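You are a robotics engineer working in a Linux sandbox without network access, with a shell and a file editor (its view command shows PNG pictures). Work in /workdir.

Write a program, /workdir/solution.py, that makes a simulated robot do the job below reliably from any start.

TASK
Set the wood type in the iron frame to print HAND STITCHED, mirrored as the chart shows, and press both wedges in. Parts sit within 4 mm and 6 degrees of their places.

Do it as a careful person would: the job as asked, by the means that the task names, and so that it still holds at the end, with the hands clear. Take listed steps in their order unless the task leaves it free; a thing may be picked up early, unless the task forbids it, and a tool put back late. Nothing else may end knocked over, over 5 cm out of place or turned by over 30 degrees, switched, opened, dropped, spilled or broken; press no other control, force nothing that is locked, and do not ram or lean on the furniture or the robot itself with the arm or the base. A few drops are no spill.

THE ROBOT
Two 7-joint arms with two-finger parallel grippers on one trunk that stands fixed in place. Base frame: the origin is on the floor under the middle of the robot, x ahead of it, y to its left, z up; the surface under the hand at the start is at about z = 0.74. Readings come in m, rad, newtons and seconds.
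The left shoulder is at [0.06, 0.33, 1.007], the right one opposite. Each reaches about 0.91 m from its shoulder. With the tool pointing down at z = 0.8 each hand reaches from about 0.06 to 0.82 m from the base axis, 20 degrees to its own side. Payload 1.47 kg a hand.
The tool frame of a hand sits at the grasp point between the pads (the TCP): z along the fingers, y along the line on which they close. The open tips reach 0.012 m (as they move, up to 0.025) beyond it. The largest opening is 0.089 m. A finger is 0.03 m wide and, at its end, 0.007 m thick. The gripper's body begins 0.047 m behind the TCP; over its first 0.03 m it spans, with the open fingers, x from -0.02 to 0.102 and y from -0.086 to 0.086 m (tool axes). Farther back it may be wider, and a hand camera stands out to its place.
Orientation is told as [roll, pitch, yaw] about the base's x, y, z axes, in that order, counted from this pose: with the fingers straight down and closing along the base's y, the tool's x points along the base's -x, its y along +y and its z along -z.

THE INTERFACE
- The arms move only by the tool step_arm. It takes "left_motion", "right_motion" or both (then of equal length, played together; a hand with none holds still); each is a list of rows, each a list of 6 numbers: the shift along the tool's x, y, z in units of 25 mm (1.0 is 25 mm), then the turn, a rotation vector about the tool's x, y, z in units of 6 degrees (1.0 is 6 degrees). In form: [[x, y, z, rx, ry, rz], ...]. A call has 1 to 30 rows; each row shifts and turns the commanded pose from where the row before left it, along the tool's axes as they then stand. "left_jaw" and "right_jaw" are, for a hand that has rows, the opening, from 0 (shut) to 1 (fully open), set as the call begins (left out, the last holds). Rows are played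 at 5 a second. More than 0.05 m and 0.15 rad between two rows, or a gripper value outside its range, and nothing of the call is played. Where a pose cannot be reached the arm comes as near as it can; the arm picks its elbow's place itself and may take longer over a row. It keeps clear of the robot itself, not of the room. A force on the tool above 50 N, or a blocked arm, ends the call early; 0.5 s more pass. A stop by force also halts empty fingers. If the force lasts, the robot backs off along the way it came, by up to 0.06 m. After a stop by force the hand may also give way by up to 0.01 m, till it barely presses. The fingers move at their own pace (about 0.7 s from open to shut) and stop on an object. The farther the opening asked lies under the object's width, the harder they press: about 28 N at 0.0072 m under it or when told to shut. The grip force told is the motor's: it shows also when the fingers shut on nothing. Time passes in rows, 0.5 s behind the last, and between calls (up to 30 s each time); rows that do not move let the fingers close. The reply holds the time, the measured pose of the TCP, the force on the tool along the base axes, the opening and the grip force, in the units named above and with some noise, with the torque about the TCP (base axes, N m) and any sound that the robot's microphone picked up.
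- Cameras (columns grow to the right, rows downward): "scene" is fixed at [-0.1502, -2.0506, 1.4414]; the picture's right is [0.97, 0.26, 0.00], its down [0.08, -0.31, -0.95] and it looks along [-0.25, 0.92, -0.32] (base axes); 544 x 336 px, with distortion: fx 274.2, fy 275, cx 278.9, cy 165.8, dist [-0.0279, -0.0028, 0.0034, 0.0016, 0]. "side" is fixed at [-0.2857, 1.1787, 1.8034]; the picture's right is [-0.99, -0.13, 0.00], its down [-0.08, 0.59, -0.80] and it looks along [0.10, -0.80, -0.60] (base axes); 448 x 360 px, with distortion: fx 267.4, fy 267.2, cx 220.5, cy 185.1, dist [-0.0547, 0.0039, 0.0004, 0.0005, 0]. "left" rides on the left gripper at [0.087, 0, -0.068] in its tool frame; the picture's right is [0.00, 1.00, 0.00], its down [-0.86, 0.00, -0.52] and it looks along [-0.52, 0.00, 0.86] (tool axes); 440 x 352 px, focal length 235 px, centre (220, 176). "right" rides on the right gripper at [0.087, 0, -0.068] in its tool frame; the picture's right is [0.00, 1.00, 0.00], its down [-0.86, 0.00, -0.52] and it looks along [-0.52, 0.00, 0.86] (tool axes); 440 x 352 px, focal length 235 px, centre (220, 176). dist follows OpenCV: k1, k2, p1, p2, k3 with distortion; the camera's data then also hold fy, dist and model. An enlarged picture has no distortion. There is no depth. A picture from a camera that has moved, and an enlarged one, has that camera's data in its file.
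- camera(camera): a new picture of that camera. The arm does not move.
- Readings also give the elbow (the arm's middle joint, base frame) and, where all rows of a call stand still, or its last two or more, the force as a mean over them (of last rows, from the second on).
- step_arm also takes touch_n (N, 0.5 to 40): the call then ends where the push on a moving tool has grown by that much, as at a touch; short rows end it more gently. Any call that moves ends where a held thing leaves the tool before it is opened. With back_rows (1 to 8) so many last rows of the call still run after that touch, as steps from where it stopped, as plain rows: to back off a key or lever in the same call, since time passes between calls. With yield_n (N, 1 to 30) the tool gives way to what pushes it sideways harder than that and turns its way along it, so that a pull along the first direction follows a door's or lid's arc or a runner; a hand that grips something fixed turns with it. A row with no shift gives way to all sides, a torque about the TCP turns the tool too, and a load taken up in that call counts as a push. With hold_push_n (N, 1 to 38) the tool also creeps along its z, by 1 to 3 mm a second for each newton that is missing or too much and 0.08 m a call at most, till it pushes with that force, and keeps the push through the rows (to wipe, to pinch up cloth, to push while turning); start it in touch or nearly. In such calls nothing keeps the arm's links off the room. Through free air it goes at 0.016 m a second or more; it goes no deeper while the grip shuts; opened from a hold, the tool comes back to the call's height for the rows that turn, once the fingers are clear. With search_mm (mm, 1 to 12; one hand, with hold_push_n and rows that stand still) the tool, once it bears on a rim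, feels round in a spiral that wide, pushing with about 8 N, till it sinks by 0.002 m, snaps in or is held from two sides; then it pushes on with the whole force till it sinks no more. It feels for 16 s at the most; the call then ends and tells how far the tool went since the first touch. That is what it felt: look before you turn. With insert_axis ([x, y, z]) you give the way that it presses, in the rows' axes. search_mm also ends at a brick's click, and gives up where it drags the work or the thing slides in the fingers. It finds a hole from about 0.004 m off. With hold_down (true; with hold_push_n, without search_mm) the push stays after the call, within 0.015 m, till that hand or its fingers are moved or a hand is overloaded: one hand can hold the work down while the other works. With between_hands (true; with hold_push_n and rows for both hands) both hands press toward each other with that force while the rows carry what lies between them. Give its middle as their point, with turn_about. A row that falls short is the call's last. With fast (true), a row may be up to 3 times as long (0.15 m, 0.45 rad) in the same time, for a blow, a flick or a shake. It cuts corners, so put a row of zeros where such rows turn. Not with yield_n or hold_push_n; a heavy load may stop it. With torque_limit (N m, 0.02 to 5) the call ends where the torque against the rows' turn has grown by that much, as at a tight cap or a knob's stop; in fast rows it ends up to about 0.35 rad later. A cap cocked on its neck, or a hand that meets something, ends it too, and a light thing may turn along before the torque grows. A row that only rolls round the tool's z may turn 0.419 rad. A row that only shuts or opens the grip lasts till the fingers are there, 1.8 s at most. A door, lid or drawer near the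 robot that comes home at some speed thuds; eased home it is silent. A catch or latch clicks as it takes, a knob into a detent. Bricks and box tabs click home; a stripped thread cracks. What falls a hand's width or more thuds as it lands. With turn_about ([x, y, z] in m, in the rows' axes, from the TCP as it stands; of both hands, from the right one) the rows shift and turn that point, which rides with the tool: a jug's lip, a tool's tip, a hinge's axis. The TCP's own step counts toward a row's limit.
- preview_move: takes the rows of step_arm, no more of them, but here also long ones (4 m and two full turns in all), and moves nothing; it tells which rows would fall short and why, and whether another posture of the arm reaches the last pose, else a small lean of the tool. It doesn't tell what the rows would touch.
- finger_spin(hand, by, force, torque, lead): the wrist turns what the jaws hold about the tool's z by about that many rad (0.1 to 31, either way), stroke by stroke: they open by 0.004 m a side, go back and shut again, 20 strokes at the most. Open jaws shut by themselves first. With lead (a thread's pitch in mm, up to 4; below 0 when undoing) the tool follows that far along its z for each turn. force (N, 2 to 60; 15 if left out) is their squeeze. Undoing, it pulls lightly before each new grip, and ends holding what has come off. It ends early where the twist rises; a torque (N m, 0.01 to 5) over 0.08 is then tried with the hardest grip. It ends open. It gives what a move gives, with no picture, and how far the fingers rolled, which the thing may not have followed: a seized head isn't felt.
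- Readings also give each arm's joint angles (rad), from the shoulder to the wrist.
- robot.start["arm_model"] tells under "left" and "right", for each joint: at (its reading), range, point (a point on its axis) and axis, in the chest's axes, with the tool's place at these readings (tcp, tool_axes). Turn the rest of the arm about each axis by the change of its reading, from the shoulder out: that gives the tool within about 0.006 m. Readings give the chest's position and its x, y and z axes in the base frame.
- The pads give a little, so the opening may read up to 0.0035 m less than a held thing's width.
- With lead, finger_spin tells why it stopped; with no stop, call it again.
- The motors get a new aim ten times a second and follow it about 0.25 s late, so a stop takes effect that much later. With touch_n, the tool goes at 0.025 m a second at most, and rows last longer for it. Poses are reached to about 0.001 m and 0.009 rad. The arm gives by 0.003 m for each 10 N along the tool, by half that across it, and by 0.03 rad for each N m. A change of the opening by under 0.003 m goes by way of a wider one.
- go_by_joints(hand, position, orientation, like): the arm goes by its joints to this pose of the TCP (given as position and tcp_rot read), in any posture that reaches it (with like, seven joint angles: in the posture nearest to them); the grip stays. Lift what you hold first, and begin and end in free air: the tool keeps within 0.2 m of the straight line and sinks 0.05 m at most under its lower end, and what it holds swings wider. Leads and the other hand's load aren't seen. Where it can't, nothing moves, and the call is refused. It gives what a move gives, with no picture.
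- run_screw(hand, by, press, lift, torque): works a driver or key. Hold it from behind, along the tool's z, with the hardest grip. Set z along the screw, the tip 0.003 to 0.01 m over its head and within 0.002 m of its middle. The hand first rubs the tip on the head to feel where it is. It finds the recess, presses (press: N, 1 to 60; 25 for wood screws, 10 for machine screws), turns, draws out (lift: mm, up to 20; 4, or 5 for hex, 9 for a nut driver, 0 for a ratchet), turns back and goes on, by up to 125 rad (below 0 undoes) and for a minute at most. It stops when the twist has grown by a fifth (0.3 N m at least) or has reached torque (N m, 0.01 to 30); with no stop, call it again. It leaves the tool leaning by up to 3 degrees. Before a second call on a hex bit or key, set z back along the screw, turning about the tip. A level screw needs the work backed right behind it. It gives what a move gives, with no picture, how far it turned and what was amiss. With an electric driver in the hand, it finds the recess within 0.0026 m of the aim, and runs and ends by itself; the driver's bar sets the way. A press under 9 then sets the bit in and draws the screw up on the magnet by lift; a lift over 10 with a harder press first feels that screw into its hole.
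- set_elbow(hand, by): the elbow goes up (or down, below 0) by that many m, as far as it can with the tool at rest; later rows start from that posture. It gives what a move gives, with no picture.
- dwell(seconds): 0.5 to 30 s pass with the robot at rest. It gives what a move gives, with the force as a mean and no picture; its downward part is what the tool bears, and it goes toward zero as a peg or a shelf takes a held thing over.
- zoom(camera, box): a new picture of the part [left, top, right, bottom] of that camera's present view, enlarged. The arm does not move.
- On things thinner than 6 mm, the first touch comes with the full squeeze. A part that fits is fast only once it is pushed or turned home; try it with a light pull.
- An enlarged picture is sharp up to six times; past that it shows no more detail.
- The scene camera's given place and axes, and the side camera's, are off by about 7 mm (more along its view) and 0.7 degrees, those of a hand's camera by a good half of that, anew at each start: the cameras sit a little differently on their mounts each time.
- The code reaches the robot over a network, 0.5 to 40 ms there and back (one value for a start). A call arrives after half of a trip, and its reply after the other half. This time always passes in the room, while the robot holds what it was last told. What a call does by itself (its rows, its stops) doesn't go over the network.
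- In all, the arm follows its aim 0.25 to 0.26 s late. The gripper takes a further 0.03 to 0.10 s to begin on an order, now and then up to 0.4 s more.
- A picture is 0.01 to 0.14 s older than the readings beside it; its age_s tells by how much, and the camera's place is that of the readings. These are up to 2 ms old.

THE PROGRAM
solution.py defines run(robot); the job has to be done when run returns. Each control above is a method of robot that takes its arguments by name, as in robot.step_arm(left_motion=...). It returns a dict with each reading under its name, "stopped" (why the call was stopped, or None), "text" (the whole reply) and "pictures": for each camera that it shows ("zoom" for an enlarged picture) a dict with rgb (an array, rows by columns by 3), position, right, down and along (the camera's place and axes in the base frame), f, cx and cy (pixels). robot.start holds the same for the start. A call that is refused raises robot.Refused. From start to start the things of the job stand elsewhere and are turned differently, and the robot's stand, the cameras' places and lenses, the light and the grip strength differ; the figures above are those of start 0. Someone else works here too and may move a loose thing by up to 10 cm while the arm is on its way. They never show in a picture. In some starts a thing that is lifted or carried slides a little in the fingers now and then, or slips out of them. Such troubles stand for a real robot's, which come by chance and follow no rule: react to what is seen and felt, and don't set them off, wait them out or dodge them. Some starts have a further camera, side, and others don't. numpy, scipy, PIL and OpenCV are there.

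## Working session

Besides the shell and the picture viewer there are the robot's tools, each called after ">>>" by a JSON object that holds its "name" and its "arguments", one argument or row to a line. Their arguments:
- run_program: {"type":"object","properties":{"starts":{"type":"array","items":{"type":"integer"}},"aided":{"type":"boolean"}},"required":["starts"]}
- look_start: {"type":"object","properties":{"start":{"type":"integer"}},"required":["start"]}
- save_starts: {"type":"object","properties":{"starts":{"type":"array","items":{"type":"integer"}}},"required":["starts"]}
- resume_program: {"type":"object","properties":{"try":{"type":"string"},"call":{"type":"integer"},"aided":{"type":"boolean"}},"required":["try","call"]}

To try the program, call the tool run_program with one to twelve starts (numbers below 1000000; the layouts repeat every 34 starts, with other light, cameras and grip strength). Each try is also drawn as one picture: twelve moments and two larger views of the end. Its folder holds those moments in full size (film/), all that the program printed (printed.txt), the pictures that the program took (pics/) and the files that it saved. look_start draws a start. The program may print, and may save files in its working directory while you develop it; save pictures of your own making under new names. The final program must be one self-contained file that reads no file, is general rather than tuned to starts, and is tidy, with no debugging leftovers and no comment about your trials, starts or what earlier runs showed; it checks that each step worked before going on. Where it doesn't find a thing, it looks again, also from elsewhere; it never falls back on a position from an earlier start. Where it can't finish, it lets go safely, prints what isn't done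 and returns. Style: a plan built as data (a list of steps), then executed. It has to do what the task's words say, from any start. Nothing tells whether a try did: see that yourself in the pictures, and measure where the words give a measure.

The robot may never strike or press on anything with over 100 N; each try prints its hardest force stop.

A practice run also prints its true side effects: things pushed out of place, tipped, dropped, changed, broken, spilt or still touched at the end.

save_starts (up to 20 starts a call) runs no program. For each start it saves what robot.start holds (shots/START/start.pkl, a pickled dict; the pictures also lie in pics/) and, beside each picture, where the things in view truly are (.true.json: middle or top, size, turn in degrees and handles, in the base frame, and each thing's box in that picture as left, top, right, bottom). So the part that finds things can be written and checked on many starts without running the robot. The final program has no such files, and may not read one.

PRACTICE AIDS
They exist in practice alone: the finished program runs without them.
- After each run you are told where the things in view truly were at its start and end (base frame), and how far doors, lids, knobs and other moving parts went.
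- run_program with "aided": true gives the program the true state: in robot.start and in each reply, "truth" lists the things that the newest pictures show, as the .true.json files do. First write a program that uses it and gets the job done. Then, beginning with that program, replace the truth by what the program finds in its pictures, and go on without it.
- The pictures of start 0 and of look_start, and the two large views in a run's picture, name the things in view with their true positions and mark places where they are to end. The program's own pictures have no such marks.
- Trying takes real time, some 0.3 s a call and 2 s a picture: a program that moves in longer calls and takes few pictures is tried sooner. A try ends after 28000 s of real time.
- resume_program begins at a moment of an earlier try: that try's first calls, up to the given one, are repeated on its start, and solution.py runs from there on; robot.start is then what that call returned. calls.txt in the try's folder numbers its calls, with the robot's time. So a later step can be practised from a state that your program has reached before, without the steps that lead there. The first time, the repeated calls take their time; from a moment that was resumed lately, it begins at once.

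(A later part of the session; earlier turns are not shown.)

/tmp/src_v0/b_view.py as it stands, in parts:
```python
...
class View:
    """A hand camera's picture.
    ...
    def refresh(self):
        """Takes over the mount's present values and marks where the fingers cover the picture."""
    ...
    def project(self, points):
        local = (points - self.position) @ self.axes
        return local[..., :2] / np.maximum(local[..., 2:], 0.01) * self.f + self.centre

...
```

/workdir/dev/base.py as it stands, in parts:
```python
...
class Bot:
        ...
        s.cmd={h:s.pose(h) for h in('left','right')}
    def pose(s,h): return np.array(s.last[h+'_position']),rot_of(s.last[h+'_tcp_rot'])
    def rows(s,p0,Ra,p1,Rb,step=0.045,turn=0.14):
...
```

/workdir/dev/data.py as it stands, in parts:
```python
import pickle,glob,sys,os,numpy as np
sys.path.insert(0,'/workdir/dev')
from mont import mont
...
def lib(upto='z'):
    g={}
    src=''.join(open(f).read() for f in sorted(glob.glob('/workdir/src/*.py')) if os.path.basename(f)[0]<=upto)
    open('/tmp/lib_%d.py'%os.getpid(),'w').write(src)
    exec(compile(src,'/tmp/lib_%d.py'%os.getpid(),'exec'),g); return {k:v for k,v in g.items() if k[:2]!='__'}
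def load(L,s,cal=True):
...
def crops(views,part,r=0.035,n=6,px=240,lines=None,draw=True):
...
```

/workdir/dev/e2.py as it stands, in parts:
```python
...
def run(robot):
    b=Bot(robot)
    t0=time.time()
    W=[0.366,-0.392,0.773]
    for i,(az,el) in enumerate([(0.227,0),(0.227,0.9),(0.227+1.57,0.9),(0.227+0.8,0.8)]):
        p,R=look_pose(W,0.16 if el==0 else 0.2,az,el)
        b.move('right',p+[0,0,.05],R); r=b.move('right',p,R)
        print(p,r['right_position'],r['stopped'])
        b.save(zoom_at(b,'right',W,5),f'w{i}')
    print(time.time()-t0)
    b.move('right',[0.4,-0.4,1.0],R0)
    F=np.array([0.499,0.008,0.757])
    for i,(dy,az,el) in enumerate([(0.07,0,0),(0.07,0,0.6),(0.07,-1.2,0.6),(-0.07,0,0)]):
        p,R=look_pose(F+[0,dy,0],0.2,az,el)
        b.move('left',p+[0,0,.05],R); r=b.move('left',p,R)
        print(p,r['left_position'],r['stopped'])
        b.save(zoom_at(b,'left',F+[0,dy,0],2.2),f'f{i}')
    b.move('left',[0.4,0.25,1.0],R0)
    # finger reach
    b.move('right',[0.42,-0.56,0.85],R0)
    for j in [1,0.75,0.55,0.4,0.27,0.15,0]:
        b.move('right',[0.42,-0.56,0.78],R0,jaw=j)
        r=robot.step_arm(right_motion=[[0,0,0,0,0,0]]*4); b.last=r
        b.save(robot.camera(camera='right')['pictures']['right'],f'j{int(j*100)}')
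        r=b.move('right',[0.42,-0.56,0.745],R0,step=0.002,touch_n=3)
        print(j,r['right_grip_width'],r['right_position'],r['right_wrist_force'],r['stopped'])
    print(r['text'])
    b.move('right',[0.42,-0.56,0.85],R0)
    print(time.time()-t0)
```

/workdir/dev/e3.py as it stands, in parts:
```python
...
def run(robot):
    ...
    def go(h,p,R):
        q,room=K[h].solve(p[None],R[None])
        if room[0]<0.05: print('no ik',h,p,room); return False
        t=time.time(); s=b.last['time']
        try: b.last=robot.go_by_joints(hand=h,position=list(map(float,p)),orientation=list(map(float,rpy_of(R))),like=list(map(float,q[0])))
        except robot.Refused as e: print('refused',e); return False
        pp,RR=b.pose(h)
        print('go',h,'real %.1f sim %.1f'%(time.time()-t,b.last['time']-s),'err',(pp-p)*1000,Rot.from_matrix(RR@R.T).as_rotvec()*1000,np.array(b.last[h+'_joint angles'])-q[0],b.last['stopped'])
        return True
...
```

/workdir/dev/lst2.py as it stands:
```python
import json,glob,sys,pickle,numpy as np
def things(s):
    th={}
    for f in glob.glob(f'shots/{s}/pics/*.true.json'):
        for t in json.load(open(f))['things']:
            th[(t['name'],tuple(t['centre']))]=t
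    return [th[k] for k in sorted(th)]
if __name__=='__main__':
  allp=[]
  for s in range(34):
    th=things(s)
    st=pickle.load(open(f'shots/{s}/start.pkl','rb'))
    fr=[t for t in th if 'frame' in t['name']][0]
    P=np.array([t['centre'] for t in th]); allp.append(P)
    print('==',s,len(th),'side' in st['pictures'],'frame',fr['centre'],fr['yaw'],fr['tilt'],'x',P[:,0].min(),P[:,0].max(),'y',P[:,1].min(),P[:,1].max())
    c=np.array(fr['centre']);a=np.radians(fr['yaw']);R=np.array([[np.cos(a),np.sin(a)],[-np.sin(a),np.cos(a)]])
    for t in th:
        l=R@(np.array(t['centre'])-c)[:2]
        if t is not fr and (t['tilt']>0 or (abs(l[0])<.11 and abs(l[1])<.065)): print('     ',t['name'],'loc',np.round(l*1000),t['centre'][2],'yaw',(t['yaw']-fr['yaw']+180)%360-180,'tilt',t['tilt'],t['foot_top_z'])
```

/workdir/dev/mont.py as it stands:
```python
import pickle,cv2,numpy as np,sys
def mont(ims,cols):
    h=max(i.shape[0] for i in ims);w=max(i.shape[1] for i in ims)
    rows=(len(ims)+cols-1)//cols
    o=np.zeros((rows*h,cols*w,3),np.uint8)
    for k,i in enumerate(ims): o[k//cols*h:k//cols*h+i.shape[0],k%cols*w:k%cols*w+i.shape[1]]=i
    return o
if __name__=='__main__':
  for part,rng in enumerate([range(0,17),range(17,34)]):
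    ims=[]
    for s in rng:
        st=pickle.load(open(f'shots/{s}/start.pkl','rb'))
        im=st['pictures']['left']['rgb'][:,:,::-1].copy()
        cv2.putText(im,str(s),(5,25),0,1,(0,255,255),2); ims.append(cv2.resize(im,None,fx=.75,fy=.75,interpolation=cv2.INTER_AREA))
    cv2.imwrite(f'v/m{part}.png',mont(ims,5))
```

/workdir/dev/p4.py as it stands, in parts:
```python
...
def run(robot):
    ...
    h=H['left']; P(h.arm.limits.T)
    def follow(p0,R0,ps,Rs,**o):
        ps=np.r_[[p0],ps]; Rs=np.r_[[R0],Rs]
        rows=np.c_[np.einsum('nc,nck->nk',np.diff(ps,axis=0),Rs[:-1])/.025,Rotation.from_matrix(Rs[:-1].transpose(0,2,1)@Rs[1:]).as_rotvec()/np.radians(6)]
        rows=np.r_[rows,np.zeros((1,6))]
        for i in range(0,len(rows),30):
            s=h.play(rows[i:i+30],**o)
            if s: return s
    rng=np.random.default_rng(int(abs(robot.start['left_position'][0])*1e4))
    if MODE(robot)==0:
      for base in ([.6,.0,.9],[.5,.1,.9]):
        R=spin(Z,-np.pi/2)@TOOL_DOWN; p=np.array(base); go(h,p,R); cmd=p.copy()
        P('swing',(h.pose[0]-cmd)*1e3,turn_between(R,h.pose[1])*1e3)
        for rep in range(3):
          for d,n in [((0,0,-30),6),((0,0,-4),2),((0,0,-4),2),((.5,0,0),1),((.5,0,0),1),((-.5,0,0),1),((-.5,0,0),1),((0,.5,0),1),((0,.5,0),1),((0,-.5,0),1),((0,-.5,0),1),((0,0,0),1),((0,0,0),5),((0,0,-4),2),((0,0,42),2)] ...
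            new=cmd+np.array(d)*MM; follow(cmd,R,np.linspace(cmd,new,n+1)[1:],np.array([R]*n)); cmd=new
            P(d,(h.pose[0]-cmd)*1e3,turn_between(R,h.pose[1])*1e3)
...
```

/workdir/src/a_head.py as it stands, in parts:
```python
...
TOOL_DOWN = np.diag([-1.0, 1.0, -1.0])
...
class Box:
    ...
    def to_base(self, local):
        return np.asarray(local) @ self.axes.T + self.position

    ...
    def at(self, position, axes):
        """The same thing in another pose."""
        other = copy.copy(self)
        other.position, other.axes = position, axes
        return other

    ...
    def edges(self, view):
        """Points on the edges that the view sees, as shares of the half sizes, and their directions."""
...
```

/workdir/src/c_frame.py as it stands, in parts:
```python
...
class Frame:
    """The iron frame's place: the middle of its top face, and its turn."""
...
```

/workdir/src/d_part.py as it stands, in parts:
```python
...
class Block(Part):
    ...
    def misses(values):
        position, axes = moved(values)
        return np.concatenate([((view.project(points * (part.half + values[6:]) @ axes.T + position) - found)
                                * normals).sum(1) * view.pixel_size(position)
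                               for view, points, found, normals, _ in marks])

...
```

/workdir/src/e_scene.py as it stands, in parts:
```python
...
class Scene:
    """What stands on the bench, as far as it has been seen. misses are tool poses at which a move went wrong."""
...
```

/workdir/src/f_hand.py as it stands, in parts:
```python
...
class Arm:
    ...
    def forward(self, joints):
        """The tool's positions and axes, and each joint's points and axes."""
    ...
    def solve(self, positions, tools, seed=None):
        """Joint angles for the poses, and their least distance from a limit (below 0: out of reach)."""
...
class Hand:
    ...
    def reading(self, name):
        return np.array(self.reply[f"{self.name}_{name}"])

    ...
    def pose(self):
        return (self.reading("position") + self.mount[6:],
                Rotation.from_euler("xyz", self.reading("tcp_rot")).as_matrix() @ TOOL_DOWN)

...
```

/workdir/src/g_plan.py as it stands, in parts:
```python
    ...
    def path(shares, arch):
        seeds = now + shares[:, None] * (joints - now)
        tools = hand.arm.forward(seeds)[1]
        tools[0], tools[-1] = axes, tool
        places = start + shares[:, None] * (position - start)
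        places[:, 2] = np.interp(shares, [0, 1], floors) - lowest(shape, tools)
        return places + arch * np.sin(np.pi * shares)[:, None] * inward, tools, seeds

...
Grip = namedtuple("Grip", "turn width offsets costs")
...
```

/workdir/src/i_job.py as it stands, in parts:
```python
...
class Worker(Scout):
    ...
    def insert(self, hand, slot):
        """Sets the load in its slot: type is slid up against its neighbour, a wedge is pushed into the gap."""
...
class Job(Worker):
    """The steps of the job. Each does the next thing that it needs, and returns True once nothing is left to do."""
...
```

```bash
cd /workdir && cat > dev/dump.py <<'EOF'
import sys; sys.path.insert(0,'/workdir/dev')
from data import *
import re
L=lib(); globals().update(L)
def unbox(d):
    if not d: return None
    d=dict(d); c=L[d.pop('cls')]; b=c.__new__(c); vars(b).update(d); return b
class R_: pass
def undump(f):
    f=glob.glob(f)[0]
    D=pickle.load(open(f,'rb')); s=int(re.search(r'start(\d+)',f).group(1))
    sc=Scene(); sc.frame=None if D['frame'] is None else Frame(*D['frame']); sc.trays=[unbox(t) for t in D['trays']]; sc.chart=unbox(D['chart']); sc.parts=[unbox(p) for p in D['parts']]; sc.misses=D['misses']
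    views=[]
    for v in D['views']:
        w=View.__new__(View); w.rgb=cv2.imdecode(v['png'],1); w.f=v['f']; w.centre=v['centre']; w.size=np.array(w.rgb.shape[1::-1]); w.told=v['told']; w.mount=v['mount']; w.opening=v['opening']; w.wood=v['wood']; w.refresh(); views.append(w)
    r=R_(); r.start=pickle.load(open(f'/workdir/shots/{s%34}/start.pkl','rb')); r.Refused=KeyError
    if 'arm' in D: r.start.update(D['arm'])
    job=Job(r); job.scene=sc
    for h,d in zip(job.hands,D['hands']):
        h.mount[:]=d['mount']; h.wood=d['wood']; h.load=unbox(d['load']); h.grip=d['grip'] and Grip(*d['grip']); h.reply=dict(r.start)
        h.reply[h.name+'_position']=d['pose'][0]-h.mount[6:]; h.reply[h.name+'_tcp_rot']=Rotation.from_matrix(d['pose'][1]@TOOL_DOWN).as_euler('xyz'); h.reply[h.name+'_joint angles']=d['joints']
        if h.load: h.reply[h.name+'_grip_width']=h.grip.width
    return job,sc,views
def D(p):
    up=np.abs(p.axes[2]).argmax()
    return '<%s %s%s t%.0f %s cr%.2f ld%.0f>'%(p.name,'+-'[int(p.axes[2,up]<0)],'xyz'[up],np.degrees(np.arccos(min(1,abs(p.axes[2,up])))),np.round(p.position*1e3,1),p.credit,p.lead)
def show(views,out='v/a.png',parts=(),cols=3,w=660):
    ims=[]
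    for v in views:
        im=v.rgb[:,:,::-1].copy()
        for p in parts:
            pts,_=p.edges(v)
            for q in v.project(p.to_base(pts*p.half)): cv2.circle(im,tuple(np.round(q).astype(int).tolist()),1,(0,255,0),-1)
        ims.append(cv2.resize(im,(w,w*4//5),interpolation=cv2.INTER_AREA))
    cv2.imwrite('/workdir/'+out,mont(ims,cols))
EOF
cat > /tmp/t.py <<'EOF'
import sys; sys.path.insert(0,'dev')
from dump import *
for f in ['runs/014_start0/d02*']+sorted(glob.glob('runs/014_start9/d*setback*'))[-2:-1]+sorted(glob.glob('runs/014_start7/d*setback*'))[-4:-3]:
    job,sc,views=undump(f)
    h=[h for h in job.hands if h.load] or [job.hands[1]]; h=h[0]
    p,t=sc.misses[-1]; now=h.reading('joint angles'); q,room=h.arm.solve(p[None],t[None])
    print(f,h.name,h.pose[0],p,'now',now,'goal',q,room, 'own',h.arm.solve(h.pose[0][None],h.pose[1][None]))
    print(h.arm.limits.T)
    sh=np.linspace(0,1,9); seeds=now+sh[:,None]*(q[0]-now); pos,tools,_,_=h.arm.forward(seeds)
    print(h.arm.solve(h.pose[0]+sh[:,None]*(p-h.pose[0]),tools,seeds))
EOF
python /tmp/t.py
```

```text
runs/014_start0/d02* right [0.38 0.02 0.85] [ 0.52 -0.03  0.85] now [-1.17 -0.45  1.95  2.17  0.56  0.88  2.01] goal [[ 0.58  0.4  -0.    1.87 -0.    0.87  2.21]] [0.85] own (array([[ 0.84,  0.18, -0.  ,  2.2 , -0.  ,  0.77,  2.41]]), array([0.64]))
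[[-3.05 -2.02 -3.05  0.62 -3.05 -1.66 -3.05]
 [ 3.05  2.06  3.05  3.16  3.05  3.11  3.05]]
(array([[-1.17, -0.45,  1.95,  2.17,  0.55,  0.88,  2.01],
       [-1.01, -0.7 ,  1.71,  2.23,  0.98,  0.9 ,  1.66],
       [-0.65,  0.74,  1.44,  2.28, -1.03,  0.76,  2.99],
       [-0.55,  0.4 ,  1.22,  2.35, -0.51,  0.42,  2.59],
       [-0.33,  0.28,  0.97,  2.33, -0.06,  0.38,  2.22],
       [-0.11,  0.27,  0.73,  2.25,  0.11,  0.47,  2.09],
       [ 0.11,  0.29,  0.49,  2.14,  0.12,  0.59,  2.1 ],
       [ 0.34,  0.33,  0.24,  2.01,  0.06,  0.73,  2.15],
       [ 0.58,  0.4 , -0.  ,  1.87, -0.  ,  0.87,  2.21]]), array([0.99, 0.93, 0.07, 0.47, 0.83, 0.91, 0.96, 0.9 , 0.85]))
runs/014_start9/d13_setback.pkl left [ 0.45 -0.01  0.85] [0.46 0.01 0.84] now [-0.91 -1.07  1.68  2.4  -1.2  -0.12  2.46] goal [[0.56 0.22 0.   2.25 0.89 0.57 1.39]] [0.91] own (array([[ 0.95,  0.23, -0.  ,  2.38, -1.83,  0.81,  2.54]]), array([0.51]))
[[-3.05 -2.02 -3.05  0.62 -3.05 -1.66 -3.05]
 [ 3.05  2.06  3.05  3.16  3.05  3.11  3.05]]
(array([[-0.91, -1.08,  1.67,  2.39, -1.22, -0.13,  2.47],
       [-0.87, -1.85,  1.51,  2.46, -0.99, -0.73,  3.04],
       [-0.95, -2.31,  1.35,  2.45, -0.91, -1.08,  3.64],
       [-0.22,  0.38,  1.08,  2.51, -2.32,  0.97,  3.55],
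       [-0.1 ,  0.24,  0.86,  2.43, -2.28,  0.59,  3.82],
       [ 0.31,  0.34,  0.64,  2.51,  0.87, -0.58,  1.09],
       [ 0.4 ,  0.2 ,  0.43,  2.42,  1.07, -0.09,  1.04],
       [ 0.45,  0.18,  0.21,  2.35,  0.9 ,  0.29,  1.28],
       [ 0.56,  0.22,  0.  ,  2.25,  0.89,  0.57,  1.39]]), array([ 0.58,  0.01, -0.59, -0.5 , -0.76,  0.65, -1.  ,  0.81,  0.91]))
runs/014_start7/d23_setback.pkl right [ 0.45 -0.14  0.85] [ 0.43 -0.11  0.85] now [ 2.08  0.69 -1.67  2.46  1.15  0.84  2.04] goal [[ 0.55 -0.08 -0.    2.56 -0.29  0.45 -2.39]] [0.6] own (array([[ 0.45, -0.06,  0.  ,  2.56,  0.17,  0.4 ,  2.72]]), array([0.33]))
[[-3.05 -2.02 -3.05  0.62 -3.05 -1.66 -3.05]
 [ 3.05  2.06  3.05  3.16  3.05  3.11  3.05]]
(array([[ 2.08,  0.7 , -1.66,  2.46,  1.15,  0.84,  2.04],
       [ 1.92,  0.18, -1.47,  2.38,  0.32,  0.71,  2.01],
       [ 1.68,  0.29, -1.25,  2.25,  0.38,  0.92,  1.31],
       [ 1.47,  0.28, -1.04,  2.18,  0.3 ,  1.01,  0.67],
       [ 1.29,  0.22, -0.83,  2.17,  0.22,  1.01,  0.03],
       [ 1.11,  0.15, -0.63,  2.22,  0.12,  0.94, -0.61],
       [ 0.93,  0.07, -0.42,  2.31,  0.02,  0.82, -1.24],
       [ 0.75, -0.01, -0.21,  2.43, -0.1 ,  0.64, -1.85],
       [ 0.55, -0.08, -0.  ,  2.56, -0.29,  0.45, -2.39]]), array([0.7 , 0.78, 0.91, 0.98, 0.99, 0.94, 0.85, 0.73, 0.6 ]))
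```

```bash
cd /workdir && grep -n -B22 -A6 'SETBACK N\|SETBACK C (\|SETBACK the fingers\|SETBACK the load' runs/014_start9/log.txt | cut -c1-200 | sed 's/stopped in row/STOP/; s/the force on the tool changed by as much as.*//' | head -150
```

```text
79- 246.8 #335          move 2 {'touch_n': 5} [43.6 23.  15.1] F [-0.2 -0.3 -0.4] 
80- 247.9 #336          move 2 {'touch_n': 5} [43.8 24.2 13.7] F [-0.2  0.3  2.7] 
81- 249.0 #337          move 7 {'touch_n': 4} [43.6 24.  13.6] F [-0.9 -0.1  0.7] STOP 3 (left hand): 
82- 249.9 #338          move 2 {'touch_n': 5} [43.3 25.4 14.5] F [-0.4  0.  -0.1] 
83- 249.9 #340        held ('shift', '[-0.   0.2  0.2]', 'turn', array([ 0.  ,  0.25, -0.  ]), 'cr 0.92')
84- 249.9 #340        frame [-0.06  0.03 -0.02] share 0.95
85- 251.2 #341          move 2 {'touch_n': 5} [44.1 24.  13.6] F [-0.1  0.6  0.3] 
86- 253.1 #342          move 7 {'touch_n': 4} [43.2 23.9  4.2] F [-0.6  0.8 -0.1] STOP 7 (left hand): 
87- 254.2 #343        move 6 {'touch_n': 3} [43.9 23.8  4.2] F [-0.5 -0.5  0. ] STOP 3 (left hand): 
88- 254.2 #343      release left <A +z t0 [621.9 -26.8 758.5] yaw-92 cr0.92 ld1066>
89- 257.2 #347        frame [-0.05 -0.04 -0.03] share 1.00
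90- 257.2 #347        confirm True <A +z t0 [622.4 -25.7 758.5] yaw-92 cr1.20 ld107> moved [ 0.5 -1.8  0. ] 0.3 deg local [45.7 24.5  1.5]
91- 257.2 #347  STEP set N (place 3 from the right in the back row)
92- 257.2 #347  plan <N +z t0 [754.4  68.4 752.2] yaw-159 cr1.02 ld43> m1.2 {left c8.1 w24 tiltB15 FINAL [623.  -7. 758.]} cpu 0.5
93- 257.2 #347  transfer <N +z t0 [754.4  68.4 752.2] yaw-159 cr1.02 ld43> {left c8.1 w24 tiltB15 FINAL [623.  -7. 758.]} N (place 3 from the right in the back row)
94- 260.6 #350      confirm True <N +z t0 [754.3  68.  752.2] yaw-158 cr1.21 ld25> moved [-0.1 -0.4 -0. ] 0.8 deg local 
95- 265.8 #353    picked True opening 24.3 F [ 0.   0.7 -0.1]
96- 270.4 #357    held ('shift', '[ 0.   0.5 -0.8]', 'turn', array([ 0.  ,  2.46, -0.  ]), 'cr 1.05')
97- 270.4 #357    frame [-0.1  -0.02 -0.01] share 0.98
98- 270.4 #357    insert left N (place 3 from the right in the back row)
99- 270.4 #357      enter left N (place 3 from the right in the back row) 0.0041
100- 273.5 #358          move 12 {'touch_n': 5} [25.1 24.6 25.7] F [-0.5 -0.1 -0.9] STOP 11 (left hand): 
101: 273.5 #358        SETBACK N (place 3 from the right in the back row) does not go in
102- 273.5 #358        dumped d03_setback.pkl
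103- 273.5 #358  put_away left
104- 275.0 #361    held ('shift', '[ 0.   0.4 -0.4]', 'turn', array([ 0.  ,  0.29, -0.  ]), 'cr 1.01')
105- 277.4 #364    held ('shift', '[-0.   0.1 -0.6]', 'turn', array([-0.  , -4.64, -0.  ]), 'cr 1.00')
106- 277.4 #364    lower left {left c5.6 w24 tiltB12 stage [465. -80. 752.]}
107- 282.6 #366        move 8 {'touch_n': 3.5} [ 104.6 -129.1   -3.3] F [0.  1.  1.3] STOP 8 (left hand): 
--
145- 365.3 #428    held ('shift', '[-0.  -0.2 -0.1]', 'turn', array([ 0.  , -0.09, -0.  ]), 'cr 1.07')
146- 365.3 #428    frame [0.05 0.13 0.09] share 0.94
147- 365.3 #428    insert right D (place 4 from the right in the back row)
148- 365.3 #428      enter right D (place 4 from the right in the back row) 0.0031
149- 368.4 #429          move 11 {'touch_n': 5} [ 5.  23.1 14.5] F [0.4 0.3 0.1] 
150- 368.4 #431        held ('shift', '[-0.   0.2 -0.2]', 'turn', array([0.  , 0.15, 0.  ]), 'cr 1.14')
151- 368.4 #431        frame [ 0.09 -0.12 -0.02] share 0.87
152- 369.7 #432          move 2 {'touch_n': 5} [ 4.5 23.4 13.8] F [ 0.5  0.3 -0.3] 
153- 370.6 #433          move 2 {'touch_n': 5} [ 4.3 24.4 15. ] F [-0.3 -0.5  0. ] 
154- 372.2 #434          move 8 {'touch_n': 4} [ 3.6 24.3 11.5] F [-0.6  0.1 -0.2] STOP 5 (right hand): 
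155- 373.2 #435          move 2 {'touch_n': 5} [ 4.9 24.  13.1] F [-0.6  0.6  0.7] 
156- 373.2 #437        held ('shift', '[-0.   0.2  0.4]', 'turn', array([ 0.  , -0.13,  0.  ]), 'cr 1.05')
157- 373.2 #437        frame [-0.14  0.03 -0.17] share 0.96
158- 375.5 #438          move 7 {'touch_n': 4} [ 5.  24.3  3.5] F [-1.6 -0.1  0.5] 
159- 377.0 #439        move 5 {'touch_n': 3} [ 7.7 24.4  2.2] F [-0.3  2.7 -0.1] 
160- 377.0 #439      release right <D +z t0 [623.4  12.6 758.5] yaw-92 cr1.05 ld1019>
161- 380.1 #443        frame [0.04 0.16 0.06] share 0.98
162- 380.1 #443        confirm True <D +z t0 [623.7  12.3 758.5] yaw-92 cr1.11 ld44> moved [-0.3 -0.2 -0. ] 0.7 deg local [ 7.9 24.1  1.5]
163- 380.1 #443  STEP set sprig (place 5 from the right in the back row)
164- 380.1 #443  plan <sprig +z t0 [544.3 137.7 752.2] yaw-165 cr1.02 ld456> m1.2 {left c5.4 w24 tiltB0 FINAL [625.  51. 758.]} cpu 0.6
165- 380.1 #443  transfer <sprig +z t0 [544.3 137.7 752.2] yaw-165 cr1.02 ld456> {left c5.4 w24 tiltB0 FINAL [625.  51. 758.]} sprig (place 5 from the right in the back row)
166- 390.4 #449      confirm True <sprig +z t0 [544.4 137.7 752.2] yaw-164 cr1.21 ld323> moved [ 0.1 -0.  -0. ] 0.4 deg local 
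167: 397.3 #453      SETBACK the fingers did not close on sprig
168- 397.3 #453      dumped d05_setback.pkl
169- 397.3 #453  explore [544.4 137.7 752.2] 0.0350
170- 409.8 #466    frame [-0.06 -0.26  0.09] share 0.82
171- 409.8 #466    stock cpu 0.8 0 puzzles ACDDEHHIKLNRSTTsww
172- 409.8 #466          <sprig +z t0 [544.3 137.6 752.1] yaw-164 cr1.20 ld390>
173- 409.8 #466    dumped d06_stock.pkl
174- 409.8 #466  plan <sprig +z t0 [544.3 137.6 752.1] yaw-164 cr1.20 ld390> m1.2 {left c6.4 w24 tiltB0 FINAL [625.  51. 758.]} cpu 0.6
175- 409.8 #466  transfer <sprig +z t0 [544.3 137.6 752.1] yaw-164 cr1.20 ld390> {left c6.4 w24 tiltB0 FINAL [625.  51. 758.]} sprig (place 5 from the right in the back row)
176- 414.8 #469      confirm True <sprig +z t0 [544.1 137.3 752.1] yaw-164 cr1.25 ld323> moved [-0.1 -0.3 -0. ] 0.1 deg local 
177- 420.6 #472    picked True opening 24.2 F [-0.3  0.4 -0.1]
178- 425.1 #474        move 11 {} [-37.5  16.3  59.5] F [-0.1  0.   0.7] STOP 11 (left hand): the held thing left the tool; the commanded 
179: 425.1 #474      SETBACK the load slipped out
180- 425.1 #474      dumped d07_setback.pkl
181- 425.1 #474  explore [617.2  57.8 850.8] 0.1250
182- 441.4 #518    frame [-0.14  0.17 -0.12] share 0.87
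183- 441.4 #518    stock cpu 1.8 10 puzzles ACDDEHHIKLNRSTTsww
184- 441.4 #518          <D +z t0 [690.2  50.3 752.3] yaw-66 cr1.09 ld70>
185- 441.4 #518          <T +z t0 [687.4  10.4 752.2] yaw178 cr1.13 ld84>
--
338- 718.5 #725    frame [ 0.51 -0.24 -0.11] share 1.00
339- 718.5 #725    insert left T (place 4 from the right in the front row)
340- 718.5 #725      enter left T (place 4 from the right in the front row) 0.0036
341- 721.6 #726          move 11 {'touch_n': 5} [ 19.5 -22.3  13.7] F [ 0.6 -0.2  0.6] 
342- 721.6 #728        held ('shift', '[-0.   0.1 -0.4]', 'turn', array([-0.  ,  0.57,  0.  ]), 'cr 1.07')
343- 721.6 #728        frame [ 0.15 -0.05 -0.04] share 0.99
344- 722.9 #729          move 2 {'touch_n': 5} [ 20.1 -24.4  14.8] F [-0.4  0.2 -0.7] 
345- 725.2 #730          move 8 {'touch_n': 4} [ 19.8 -23.8   4.3] F [-0.4 -0.5  0.3] STOP 8 (left hand): 
346- 726.3 #731        move 6 {'touch_n': 3} [ 20.1 -23.7   4.3] F [-0.3  0.1  0.5] STOP 3 (left hand): 
347- 726.3 #731      release left <T +z t0 [574.5  -1.6 758.5] yaw-92 cr1.07 ld1046>
348- 729.3 #735        frame [-0.43  0.26  0.09] share 0.98
349- 729.3 #735        confirm True <T +z t0 [575.4   0.2 758.5] yaw-93 cr1.14 ld80> moved [ 0.2 -1.9 -0. ] 0.4 deg local [ 22.  -23.5   1.5]
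350- 729.3 #735  STEP set C (place 5 from the right in the front row)
351- 729.3 #735  plan <C +z t0 [646.  340.5 767.5] yaw-90 cr1.13 ld49> m1.2 {left c4.8 w24 tiltB0 FINAL [576.  17. 758.]} cpu 0.2
352- 729.3 #735  transfer <C +z t0 [646.  340.5 767.5] yaw-90 cr1.13 ld49> {left c4.8 w24 tiltB0 FINAL [576.  17. 758.]} C (place 5 from the right in the front row)
353- 735.0 #738      confirm True <C +z t0 [646.1 341.  767.5] yaw-90 cr1.17 ld47> moved [ 0.   0.5 -0. ] 0.3 deg local 
354- 740.5 #741    picked True opening 23.8 F [-0.3  0.6 -0.5]
355- 745.5 #745    held ('shift', '[-0.  -0.9 -0.6]', 'turn', array([-0.  , -0.22,  0.  ]), 'cr 1.17')
356- 745.5 #745    frame [-0.6   0.07  0.04] share 1.00
357- 745.5 #745    insert left C (place 5 from the right in the front row)
358- 745.5 #745      enter left C (place 5 from the right in the front row) 0.0045
359- 748.4 #746          move 10 {'touch_n': 5} [ -1.8 -23.5  18. ] F [-0.8  0.4 -0.1] 
360: 748.4 #746        SETBACK C (place 5 from the right in the front row) does not go in
361- 748.4 #746        dumped d09_setback.pkl
362- 748.4 #746  put_away left
363- 750.0 #749    held ('shift', '[ 0.  -0.8  0.7]', 'turn', array([-0.  ,  0.19,  0.  ]), 'cr 0.94')
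364- 751.9 #752    held ('shift', '[-0.  -0.4  0.1]', 'turn', array([-0.  , -0.25,  0.  ]), 'cr 1.20')
365- 751.9 #752    lower left {left c4.0 w24 tiltB0 stage [480.  70. 752.]}
366- 757.1 #754        move 9 {'touch_n': 3.5} [ -44.4 -119.6   -5.6] F [-0.3  0.   1.2] STOP 9 (left hand): 
```

```bash
cd /workdir && ls runs/014_start9 | head -30; du -sh runs/014_start9; sed -n '738,748p' runs/014_start9/calls.txt | cut -c1-400; grep -n -B12 -A3 'SETBACK E (' runs/014_start9/log.txt runs/014_start3/log.txt | cut -c15-200 | sed 's/stopped in row/STOP/; s/the force on the tool changed by as much as.*//'
```

```text
calls.txt
d01_stock.pkl
d02_stock.pkl
d03_setback.pkl
d04_stock.pkl
d05_setback.pkl
d06_stock.pkl
d07_setback.pkl
d08_stock.pkl
d09_setback.pkl
d10_stock.pkl
d11_setback.pkl
d12_stock.pkl
d13_setback.pkl
d14_setback.pkl
d15_crash.pkl
film
film.png
log.txt
pics
printed.txt
solution.py
113M	runs/014_start9
738 735.1 s zoom
739 737.0 s step_arm
740 739.1 s step_arm
741 740.5 s step_arm
742 742.2 s step_arm
743 745.5 s step_arm
744 745.5 s camera
745 745.5 s zoom
746 748.4 s step_arm
747 750.0 s step_arm
748 750.0 s camera
9/log.txt-424- 846.6 #832        frame [0.07 0.33 0.17] share 0.97
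9/log.txt-425- 846.6 #832        confirm True <H +z t0 [576.9  35.8 758.5] yaw-92 cr1.12 ld24> moved [ 0.7 -1.  -0. ] 0.1 deg local [-14.  -23.5   1.5]
9/log.txt-426- 846.6 #832  STEP set E (place 7 from the right in the front row)
9/log.txt-427- 846.6 #832  plan <E +z t0 [630.1 242.2 768.3] yaw167 cr1.00 ld31> m1.2 {left c5.2 w24 tiltB0 FINAL [577.  54. 758.]} cpu 0.7
9/log.txt-428- 846.6 #832  transfer <E +z t0 [630.1 242.2 768.3] yaw167 cr1.00 ld31> {left c5.2 w24 tiltB0 FINAL [577.  54. 758.]} E (place 7 from the right in the front row)
9/log.txt-429- 850.7 #835      confirm True <E +z t0 [630.  242.2 768.3] yaw168 cr1.11 ld52> moved [-0.1 -0.1 -0. ] 0.7 deg local 
9/log.txt-430- 855.9 #838    picked True opening 23.9 F [-0.4 -0.6  0.3]
9/log.txt-431- 861.0 #842    held ('shift', '[-0.  -0.2 -1.7]', 'turn', array([-0.  , -1.67, -0.  ]), 'cr 0.80')
9/log.txt-432- 861.0 #842    frame [-0.11 -0.41 -0.01] share 0.94
9/log.txt-433- 861.0 #842    insert left E (place 7 from the right in the front row)
9/log.txt-434- 861.0 #842      enter left E (place 7 from the right in the front row) 0.0030
9/log.txt-435- 863.8 #843          move 11 {'touch_n': 5} [-33.1 -26.1  27.1] F [ 0.1  0.2 -0.1] STOP 10 (left hand): 
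9/log.txt:436: 863.8 #843        SETBACK E (place 7 from the right in the front row) does not go in
9/log.txt-437- 863.8 #843        dumped d11_setback.pkl
9/log.txt-438- 863.8 #843  put_away left
9/log.txt-439- 865.2 #846    held ('shift', '[-0.   0.3 -0. ]', 'turn', array([ 0.  , -0.24, -0.  ]), 'cr 0.80')

3/log.txt-479-1266.8 #1410          move 8 {'touch_n': 4} [-35.4 -23.5  14.6] F [0. 0. 1.] STOP 3 (left hand): 
3/log.txt-480-1267.8 #1411          move 2 {'touch_n': 5} [-36.8 -24.4  14.8] F [ 0.7 -0.1  0.3] 
3/log.txt-481-1267.8 #1413        held ('shift', '[-0.   0.2  0.1]', 'turn', array([-0.  , -0.24,  0.  ]), 'cr 0.52')
3/log.txt-482-1267.8 #1413        frame [-0.37 -0.19 -0.06] share 0.95
3/log.txt-483-1269.4 #1414          move 8 {'touch_n': 4} [-36.3 -24.4  14.7] F [0.  0.6 0. ] STOP 3 (left hand): 
3/log.txt-484-1270.3 #1415          move 2 {'touch_n': 5} [-35.2 -23.3  14.8] F [-0.4  0.5  1.3] 
3/log.txt-485-1270.3 #1417        held None
3/log.txt-486-1270.3 #1417        dumped d34_held.pkl
3/log.txt-487-1270.3 #1417        frame [-0.08  0.01 -0.  ] share 0.98
3/log.txt-488-1271.6 #1418          move 2 {'touch_n': 5} [-36.  -24.4  14.6] F [0.  0.9 2.8] 
3/log.txt-489-1272.5 #1419          move 2 {'touch_n': 5} [-36.  -24.4  14.6] F [0.3 0.5 4.5] 
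3/log.txt-490-1273.6 #1420          move 8 {'touch_n': 4} [-36.  -24.6  14.6] F [-0.3 -1.   0.4] STOP 3 (left hand): 
3/log.txt:491:1273.6 #1420        SETBACK E (place 7 from the right in the front row) does not go in
3/log.txt-492-1273.6 #1420        dumped d35_setback.pkl
3/log.txt-493-1273.6 #1420  put_away left
3/log.txt-494-1275.2 #1423    held ('shift', '[ 0.   0.6 -0.1]', 'turn', array([-0.  ,  0.36,  0.  ]), 'cr 0.76')
```

```bash
cd /workdir && grep -h 'SETBACK\|STEP FAILED' runs/014_start7/log.txt runs/014_start3/log.txt | cut -c1-160; grep -n -A60 'STEP press' runs/014_start7/log.txt | cut -c1-200 | sed 's/stopped in row/STOP/; s/the force on the tool changed by as much as.*//' | head -100
```

```text
 759.0 #707  STEP FAILED
1088.0 #1133        SETBACK E does not rest as it was put
1286.4 #1318      SETBACK I met something on its way down
1497.5 #1465        SETBACK the right hand did not get through: there is no free way
1497.5 #1465        SETBACK the right hand did not get through: there is no free way
1497.5 #1465        SETBACK the right hand did not get through: there is no free way
1497.5 #1465        SETBACK the right hand did not get through: there is no free way
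1497.5 #1465  STEP FAILED
    if _setbacks[0] > _MAX_SETBACKS or _now() > 1500 or os.path.exists('/workdir/STOP'): raise RuntimeError('dev abort')
 238.6 #337      SETBACK the fingers did not close on A
 713.5 #664  STEP FAILED
 767.4 #863    SETBACK the frame is not seen clearly
1273.6 #1420        SETBACK E (place 7 from the right in the front row) does not go in
314: 572.1 #588  STEP press wedge (place 6 from the right in the back row)
315- 572.1 #588  push_down <wedge +z t0 [628.9 100.5 764. ] yaw-90 cr0.77 ld0> 12
316- 579.8 #591      move 10 {'touch_n': 12} [629.4 100.  806.6] F [-0.3 -0.7  0.5] STOP 10 (left hand): 
317- 581.0 #592  height 1.32 snaps [1, 0]
318- 581.0 #592  push_down <wedge +z t0 [628.9 100.5 764. ] yaw-90 cr0.77 ld0> 25
319- 589.3 #596  height 1.12 snaps [1, 0]
320- 589.3 #596  explore [628.9 100.5 764. ] 0.0350
321- 604.9 #609    frame [-0.31  0.02  0.06] share 0.78
322- 604.9 #609    stock cpu 0.4 0 puzzles ACDDEHHIKLNRSTTsww
323- 604.9 #609          <wedge +z t0 [628.7 100.  764.6] yaw-90 cr0.65 ld0>
324- 604.9 #609    dumped d02_stock.pkl
325- 604.9 #609  push_down <wedge +z t0 [628.7 100.  764.6] yaw-90 cr0.65 ld0> 12
326- 612.9 #613  height 1.12 snaps [1, 0]
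327- 612.9 #613  push_down <wedge +z t0 [628.7 100.  764.6] yaw-90 cr0.65 ld0> 25
328- 621.4 #618  height 1.32 snaps [1, 0]
329- 621.4 #618  explore [628.7 100.  764.6] 0.0350
330- 640.1 #632    frame [-0.03  0.58  0.12] share 0.85
331- 640.1 #632    stock cpu 0.3 0 puzzles ACDDEHHIKLNRSTTsww
332- 640.1 #632          <wedge +z t0 [629.2 100.2 764.3] yaw-90 cr0.71 ld0>
333- 640.1 #632    dumped d03_stock.pkl
334- 640.1 #632  push_down <wedge +z t0 [629.2 100.2 764.3] yaw-90 cr0.71 ld0> 12
335- 647.9 #636  height 1.32 snaps [1, 0]
336- 647.9 #636  push_down <wedge +z t0 [629.2 100.2 764.3] yaw-90 cr0.71 ld0> 25
337- 656.5 #641  height 1.12 snaps [1, 0]
338- 656.5 #641  explore [629.2 100.2 764.3] 0.0350
339- 672.4 #654    frame [ 0.15 -0.39  0.07] share 0.84
340- 672.4 #654    stock cpu 0.4 0 puzzles ACDDEHHIKLNRSTTsww
341- 672.4 #654          <wedge +z t0 [629.  100.2 764.4] yaw-89 cr0.67 ld0>
342- 672.4 #654    dumped d04_stock.pkl
343- 672.4 #654  push_down <wedge +z t0 [629.  100.2 764.4] yaw-89 cr0.67 ld0> 12
344- 680.3 #658  height 1.12 snaps [1, 0]
345- 680.3 #658  push_down <wedge +z t0 [629.  100.2 764.4] yaw-89 cr0.67 ld0> 25
346- 689.0 #663  height 1.32 snaps [1, 0]
347- 689.0 #663  explore [629.  100.2 764.4] 0.0350
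348- 708.9 #677    frame [-0.27  0.22 -0.14] share 0.85
349- 708.9 #677    stock cpu 0.5 0 puzzles ACDDEHHIKLNRSTTsww
350- 708.9 #677          <wedge +z t0 [629.4 100.  764.5] yaw-90 cr0.66 ld0>
351- 708.9 #677    dumped d05_stock.pkl
352- 708.9 #677  push_down <wedge +z t0 [629.4 100.  764.5] yaw-90 cr0.66 ld0> 12
353- 716.1 #680      move 9 {'touch_n': 12} [629.9 100.  806.7] F [-0.7  1.2  1.5] STOP 9 (left hand): 
354- 717.2 #681  height 1.42 snaps [1, 0]
355- 717.2 #681  push_down <wedge +z t0 [629.4 100.  764.5] yaw-90 cr0.66 ld0> 25
356- 725.0 #685  height 1.22 snaps [1, 0]
357- 725.0 #685  explore [629.4 100.  764.5] 0.0350
358- 741.8 #698    frame [ 0.07 -0.15  0.11] share 0.82
359- 741.8 #698    stock cpu 0.4 0 puzzles ACDDEHHIKLNRSTTsww
360- 741.8 #698          <wedge +z t0 [629.1 100.3 764.4] yaw-90 cr0.72 ld0>
361- 741.8 #698    dumped d06_stock.pkl
362- 741.8 #698  push_down <wedge +z t0 [629.1 100.3 764.4] yaw-90 cr0.72 ld0> 12
363- 750.2 #702  height 1.12 snaps [1, 0]
364- 750.2 #702  push_down <wedge +z t0 [629.1 100.3 764.4] yaw-90 cr0.72 ld0> 25
365- 759.0 #707  height 1.32 snaps [1, 0]
366- 759.0 #707  STEP FAILED
367- 759.0 #707  STEP look over the bench
368- 759.0 #707  explore [629.1 100.3 764.4] 0.0350
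369- 776.9 #721    frame [ 0.02 -0.22  0.02] share 0.83
370- 776.9 #721    stock cpu 0.5 0 puzzles ACDDEHHIKLNRSTTsww
371- 776.9 #721          <wedge +z t0 [629.  100.4 764.5] yaw-90 cr0.68 ld0>
372- 776.9 #721    dumped d07_stock.pkl
373- 776.9 #721  survey
374- 866.3 #971    frame [1.64 2.68 1.98] share 0.60
--
422: 906.7 #986  STEP press wedge (place 6 from the right in the back row)
423- 906.7 #986  push_down <wedge +z t0 [628.4 100.4 764.8] yaw-90 cr0.64 ld0> 12
424- 916.1 #990  height 0.12 snaps [1, 0]
425- 916.1 #990  STEP set wedge (place 9 from the right in the front row)
426- 916.1 #990  plan <wedge +z t0 [ 630.6 -278.7  773.8] yaw61 cr0.73 ld0> m1.2 {right c5.9 w24 tiltB0 FINAL [581. 100. 764.]} cpu 0.5
427- 916.1 #990  transfer <wedge +z t0 [ 630.6 -278.7  773.8] yaw61 cr0.73 ld0> {right c5.9 w24 tiltB0 FINAL [581. 100. 764.]} wedge (place 9 from the right in the front row)
428- 928.3 #997      confirm True <wedge +z t0 [ 630.5 -278.7  773.8] yaw62 cr0.82 ld0> moved [-0.1 -0.  -0. ] 0.3 deg local 
429- 933.7 #1000    picked True opening 24.0 F [-0.6  0.4 -0.6]
430- 939.5 #1004    held ('shift', '[-0.   0.1 -0.8]', 'turn', array([ 0.  , -3.08,  0.  ]), 'cr 0.73')
431- 939.5 #1004    frame [ 0.27  0.26 -0.16] share 1.00
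432- 939.5 #1004    insert right wedge (place 9 from the right in the front row)
433- 939.5 #1004      enter right wedge (place 9 from the right in the front row) 0.0005
434- 942.4 #1005          move 11 {'touch_n': 5} [-69.8 -24.1  20.2] F [ 0.7 -0.1 -1.5] 
435- 942.4 #1007        held ('shift', '[-0.   0.2 -0.5]', 'turn', array([ 0.  , -5.69, -0.  ]), 'cr 0.80')
436- 942.4 #1007        frame [ 0.09 -0.   -0.07] share 1.00
437- 945.3 #1008          move 9 {'touch_n': 4} [-69.6 -23.8  10.3] F [-0.7 -0.1  1.1] STOP 9 (right hand): 
438- 947.4 #1009        move 8 {'touch_n': 9} [-69.9 -23.6   9.7] F [-2.  -0.5  8.4] 
439- 947.4 #1009      release right <wedge +z t0 [581.1  99.4 764. ] yaw90 cr0.80 ld0>
440- 952.0 #1013        frame [-0.04 -0.08  0.03] share 1.00
441- 952.0 #1013        confirm True <wedge +z t0 [581.1  99.  764. ] yaw91 cr0.64 ld0> moved [-0.3 -1.5  0. ] 0.7 deg local [-68.4 -23.9   7. ]
442: 952.0 #1013  STEP press wedge (place 9 from the right in the front row)
443- 952.0 #1013  push_down <wedge +z t0 [581.1  99.  764. ] yaw91 cr0.64 ld0> 12
444- 958.4 #1016      move 10 {'touch_n': 12} [581.8 101.2 805.3] F [-2.2 -0.4  5.8]  heard: snap
445- 959.7 #1017  height -0.01 snaps [1, 1]
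446- 959.7 #1017  STEP check the forme
447- 959.7 #1017  explore [604.8  30.6 757. ] 0.1000
448- 983.0 #1065    frame [-0.44  0.54  0.14] share 0.95
449- 983.0 #1065    stock cpu 3.3 12 puzzles ACDDEEHHIKLNRSTTsww
450- 983.0 #1065          <H +z t0 [629.1 -36.5 759.2] yaw-89 cr1.06 ld65>
451- 983.0 #1065          <A +z t0 [629.7 -15.3 759. ] yaw-89 cr1.04 ld105>
452- 983.0 #1065          <N +z t0 [628.9   4.6 759. ] yaw-90 cr1.03 ld66>
453- 983.0 #1065          <D +z t0 [629.2  23.  759.2] yaw-90 cr1.07 ld53>
454- 983.0 #1065          <sprig +z t0 [629.   62.5 759.1] yaw-90 cr1.06 ld372>
455- 983.0 #1065          <S +z t0 [581.2 -38.6 759.1] yaw-89 cr0.99 ld54>
456- 983.0 #1065          <T +z t0 [581.2 -21.  758.9] yaw-90 cr0.99 ld78>
457- 983.0 #1065          <I +z t4 [580.8  -7.4 759.3] yaw-90 cr0.93 ld53>
458- 983.0 #1065          <T +z t0 [581.    7.9 758.9] yaw-90 cr0.92 ld77>
459- 983.0 #1065          <C +z t0 [581.2  25.8 758.9] yaw-89 cr0.98 ld59>
```

```bash
cd /workdir && cat > dev/lg.sh <<'EOF'
# usage: lg.sh run from to
sed -n "$2,$3p" /workdir/runs/$1/log.txt | sed 's/stopped in row/STOP/; s/the force on the tool changed by as much as.*//; s/array//g; s/  */ /g' | cut -c1-190
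EOF
sh dev/lg.sh 014_start7 459 490; echo; grep -n 'SETBACK the frame' runs/014_start3/log.txt; grep -n ' frame \[' runs/014_start3/log.txt | awk '$NF<0.7' | head; grep -n 'held None' runs/014_start*/log.txt; grep -h ' held (' runs/014_start*/log.txt | sed "s/.*cr //; s/')//" | sort -n | head -30 | tr '\n' ' '
```

```text
 983.0 #1065 <C +z t0 [581.2 25.8 758.9] yaw-89 cr0.98 ld59>
 983.0 #1065 <H +z t0 [581. 45.5 759. ] yaw-90 cr1.07 ld62>
 983.0 #1065 <E +z t9 [581.9 63.5 759.2] yaw-92 cr0.61 ld44>
 983.0 #1065 <D +z t0 [581.3 81.3 758.9] yaw-90 cr1.05 ld64>
 983.0 #1065 <wedge +z t0 [629.1 100.5 764.5] yaw-91 cr0.63 ld0>
 983.0 #1065 <wedge +z t0 [581.5 100.5 764.4] yaw90 cr0.64 ld0>
 983.0 #1065 <E -z t0 [581.1 29.6 759.1] yaw-90 cr0.55 ld0>
 983.0 #1065 dumped d10_stock.pkl
 983.0 #1065 transfer <wedge +z t0 [581.5 100.5 764.4] yaw90 cr0.64 ld0> {left c6.6 w24 tiltB0 stage [465. 70. 757.]}
 989.0 #1068 confirm True <wedge +z t0 [581.2 100.5 764.4] yaw89 cr0.61 ld0> moved [-0.2 0. -0. ] 1.3 deg local [-69.5 -24.1 7.4]
 994.4 #1071 move 3 {} [580.9 110.5 786. ] F [0. 0.3 0.1] heard: pop
 994.4 #1071 picked True opening 23.9 F [0. 0.3 0.1]
1001.7 #1075 held ('shift', '[-0. 0.1 -2.3]', 'turn', ([-0. , -4.04, 0. ]), 'cr 0.62')
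1001.7 #1075 lower left {left c6.6 w24 tiltB0 stage [465. 70. 757.]}
1006.5 #1077 move 9 {'touch_n': 3.5} [ -38.8 -140. 3.2] F [0.7 0.5 0.2] STOP 8 (left hand): 
1006.5 #1077 release left <wedge +z t0 [465. 70. 757.] yaw-90 cr0.64 ld0>
1009.5 #1081 confirm True <wedge +z t0 [465.5 71.3 757. ] yaw-91 cr0.85 ld0> moved [ 0.2 1.5 -0. ] 0.6 deg local 
1009.5 #1081 transfer <D +z t0 [581.3 81.3 758.9] yaw-90 cr1.05 ld64> {left c5.5 w24 tiltB0 stage [465. -20. 752.]}
1016.3 #1084 confirm True <D +z t0 [580.9 80.9 758.9] yaw-89 cr1.08 ld44> moved [-0.3 -0.5 -0. ] 1.3 deg local [-49.9 -24.4 1.9]
1021.7 #1087 picked True opening 24.0 F [ 0.4 -0.1 0.6]
1025.3 #1091 held ('shift', '[-0. 0.3 -0.1]', 'turn', ([-0. , -0.53, 0. ]), 'cr 1.06')
1025.3 #1091 lower left {left c5.5 w24 tiltB0 stage [465. -20. 752.]}
1030.3 #1093 move 8 {'touch_n': 3.5} [ 50.5 -138.8 -4.9] F [ 0.2 -0.7 -0.2] STOP 8 (left hand): 
1030.3 #1093 release left <D +z t0 [465. -20. 751.5] yaw-90 cr1.05 ld64>
1033.5 #1097 confirm True <D +z t0 [466.8 -19.8 751.5] yaw-91 cr1.18 ld44> moved [ 0.3 -0.2 -0. ] 0.9 deg local 
1033.5 #1097 transfer <E +z t9 [581.9 63.5 759.2] yaw-92 cr0.61 ld44> {left c6.5 w24 tiltB15 stage [600. 265. 768.]}
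1035.7 #1100 confirm True <E +z t9 [581.1 64.4 759.2] yaw-88 cr0.53 ld25> moved [-0.8 0.9 -0. ] 4.2 deg local [-33.4 -24.2 2.2]
1041.1 #1103 picked True opening 24.2 F [-0.5 0.4 0.7]
1045.1 #1107 held ('shift', '[-0. 0.3 -1.4]', 'turn', ([0. , 7.24, 0. ]), 'cr 0.82')
1045.1 #1107 lower left {left c6.5 w24 tiltB15 stage [600. 265. 768.]}
1050.1 #1109 move 9 {'touch_n': 3.5} [-234. -6. 13.2] F [ 0.6 -0.6 -0.4] STOP 8 (left hand): 
1050.1 #1109 release left <E +z t0 [600. 265. 767.5] yaw-90 cr0.61 ld44>

207: 767.4 #863    SETBACK the frame is not seen clearly
206: 767.4 #863    frame [  0.06 -10.81  -3.51] share 0.04
runs/014_start3/log.txt:34: 163.6 #279    held None
runs/014_start3/log.txt:463:1256.9 #1399    held None
runs/014_start3/log.txt:476:1265.2 #1409        held None
runs/014_start3/log.txt:485:1270.3 #1417        held None
runs/014_start7/log.txt:496:1079.3 #1127    held None
0.52 0.56 0.62 0.63 0.65 0.67 0.70 0.71 0.72 0.72 0.72 0.73 0.74 0.74 0.74 0.76 0.77 0.78 0.79 0.79 0.79 0.79 0.80 0.80 0.80 0.80 0.81 0.81 0.82 0.82 
```

```bash
cd /workdir && cat > /tmp/t.py <<'EOF'
import sys; sys.path.insert(0,'dev')
from dump import *
ims=[]
job,sc,views=undump('runs/014_start7/d10*')
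E=[p for p in sc.parts if p.name=='E' and p.lead>5][0]
ims+=crops(views,E,r=.03,n=4,px=330)
job,sc,views=undump('runs/014_start3/d35*')
h=[h for h in job.hands if h.load][0]
ims+=crops(views[-1:],h.held,r=.03,n=1,px=330)
job,sc,views=undump('runs/014_start9/d11*')
h=[h for h in job.hands if h.load][0]
v=views[-1]; p=h.load.at(v.tool[0]+v.tool[1]@h.load.position,v.tool[1]@h.load.axes)
ims+=crops([v],p,r=.03,n=1,px=330)
for f in ['runs/014_start3/d02*','runs/014_start7/d1*held*']:
    print(glob.glob(f))
    job,sc,views=undump(f)
    h=[h for h in job.hands if h.load][0]; print(D(h.held))
    ims+=crops(views[-1:],h.held,r=.03,n=1,px=330)
cv2.imwrite('v/a.png',mont(ims,4))
EOF
python /tmp/t.py
```

```text
['runs/014_start3/d02_stock.pkl']Traceback (most recent call last):
  File "/tmp/t.py", line 17, in <module>
    h=[h for h in job.hands if h.load][0]; print(D(h.held))
      ~~~~~~~~~~~~~~~~~~~~~~~~~~~~~~~~^^^
IndexError: list index out of range
```

View /workdir/v/a.png

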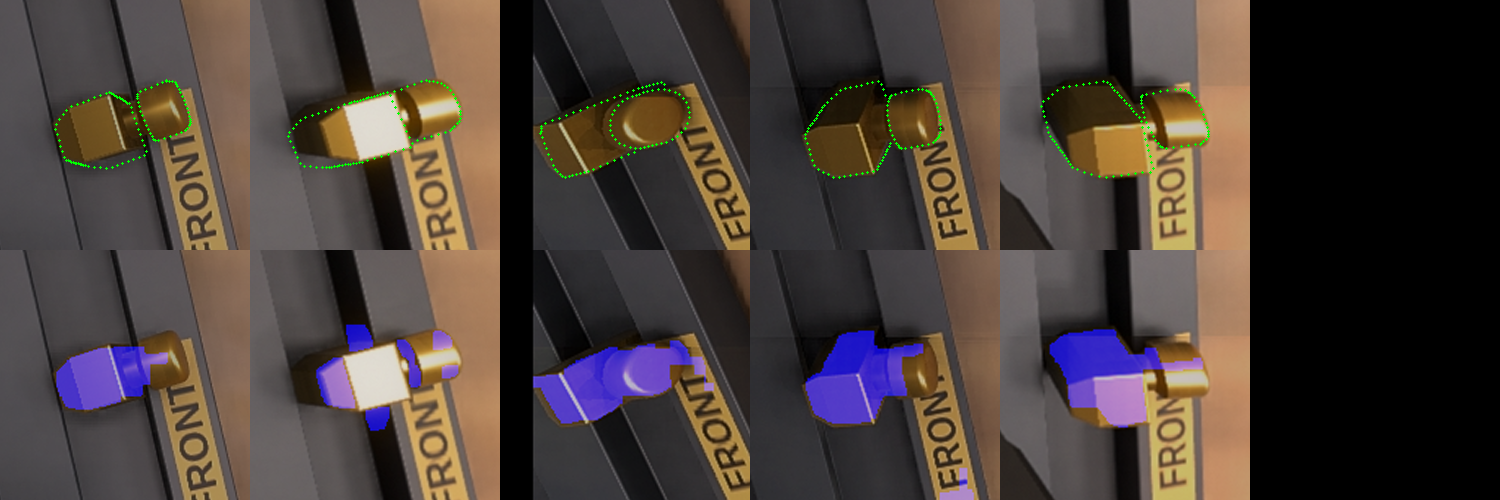

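```bash
cd /workdir && sed -i "s#'runs/014_start3/d02\*'#'runs/014_start3/d0*held*'#" /tmp/t.py && python /tmp/t.py
```

```text
['runs/014_start3/d03_held.pkl']
<I +z t0 [510.2  26.3 816.9] cr1.23 ld45>
['runs/014_start7/d11_held.pkl']
<E +x t0 [480.5 -94.1 823. ] cr0.65 ld0>
```

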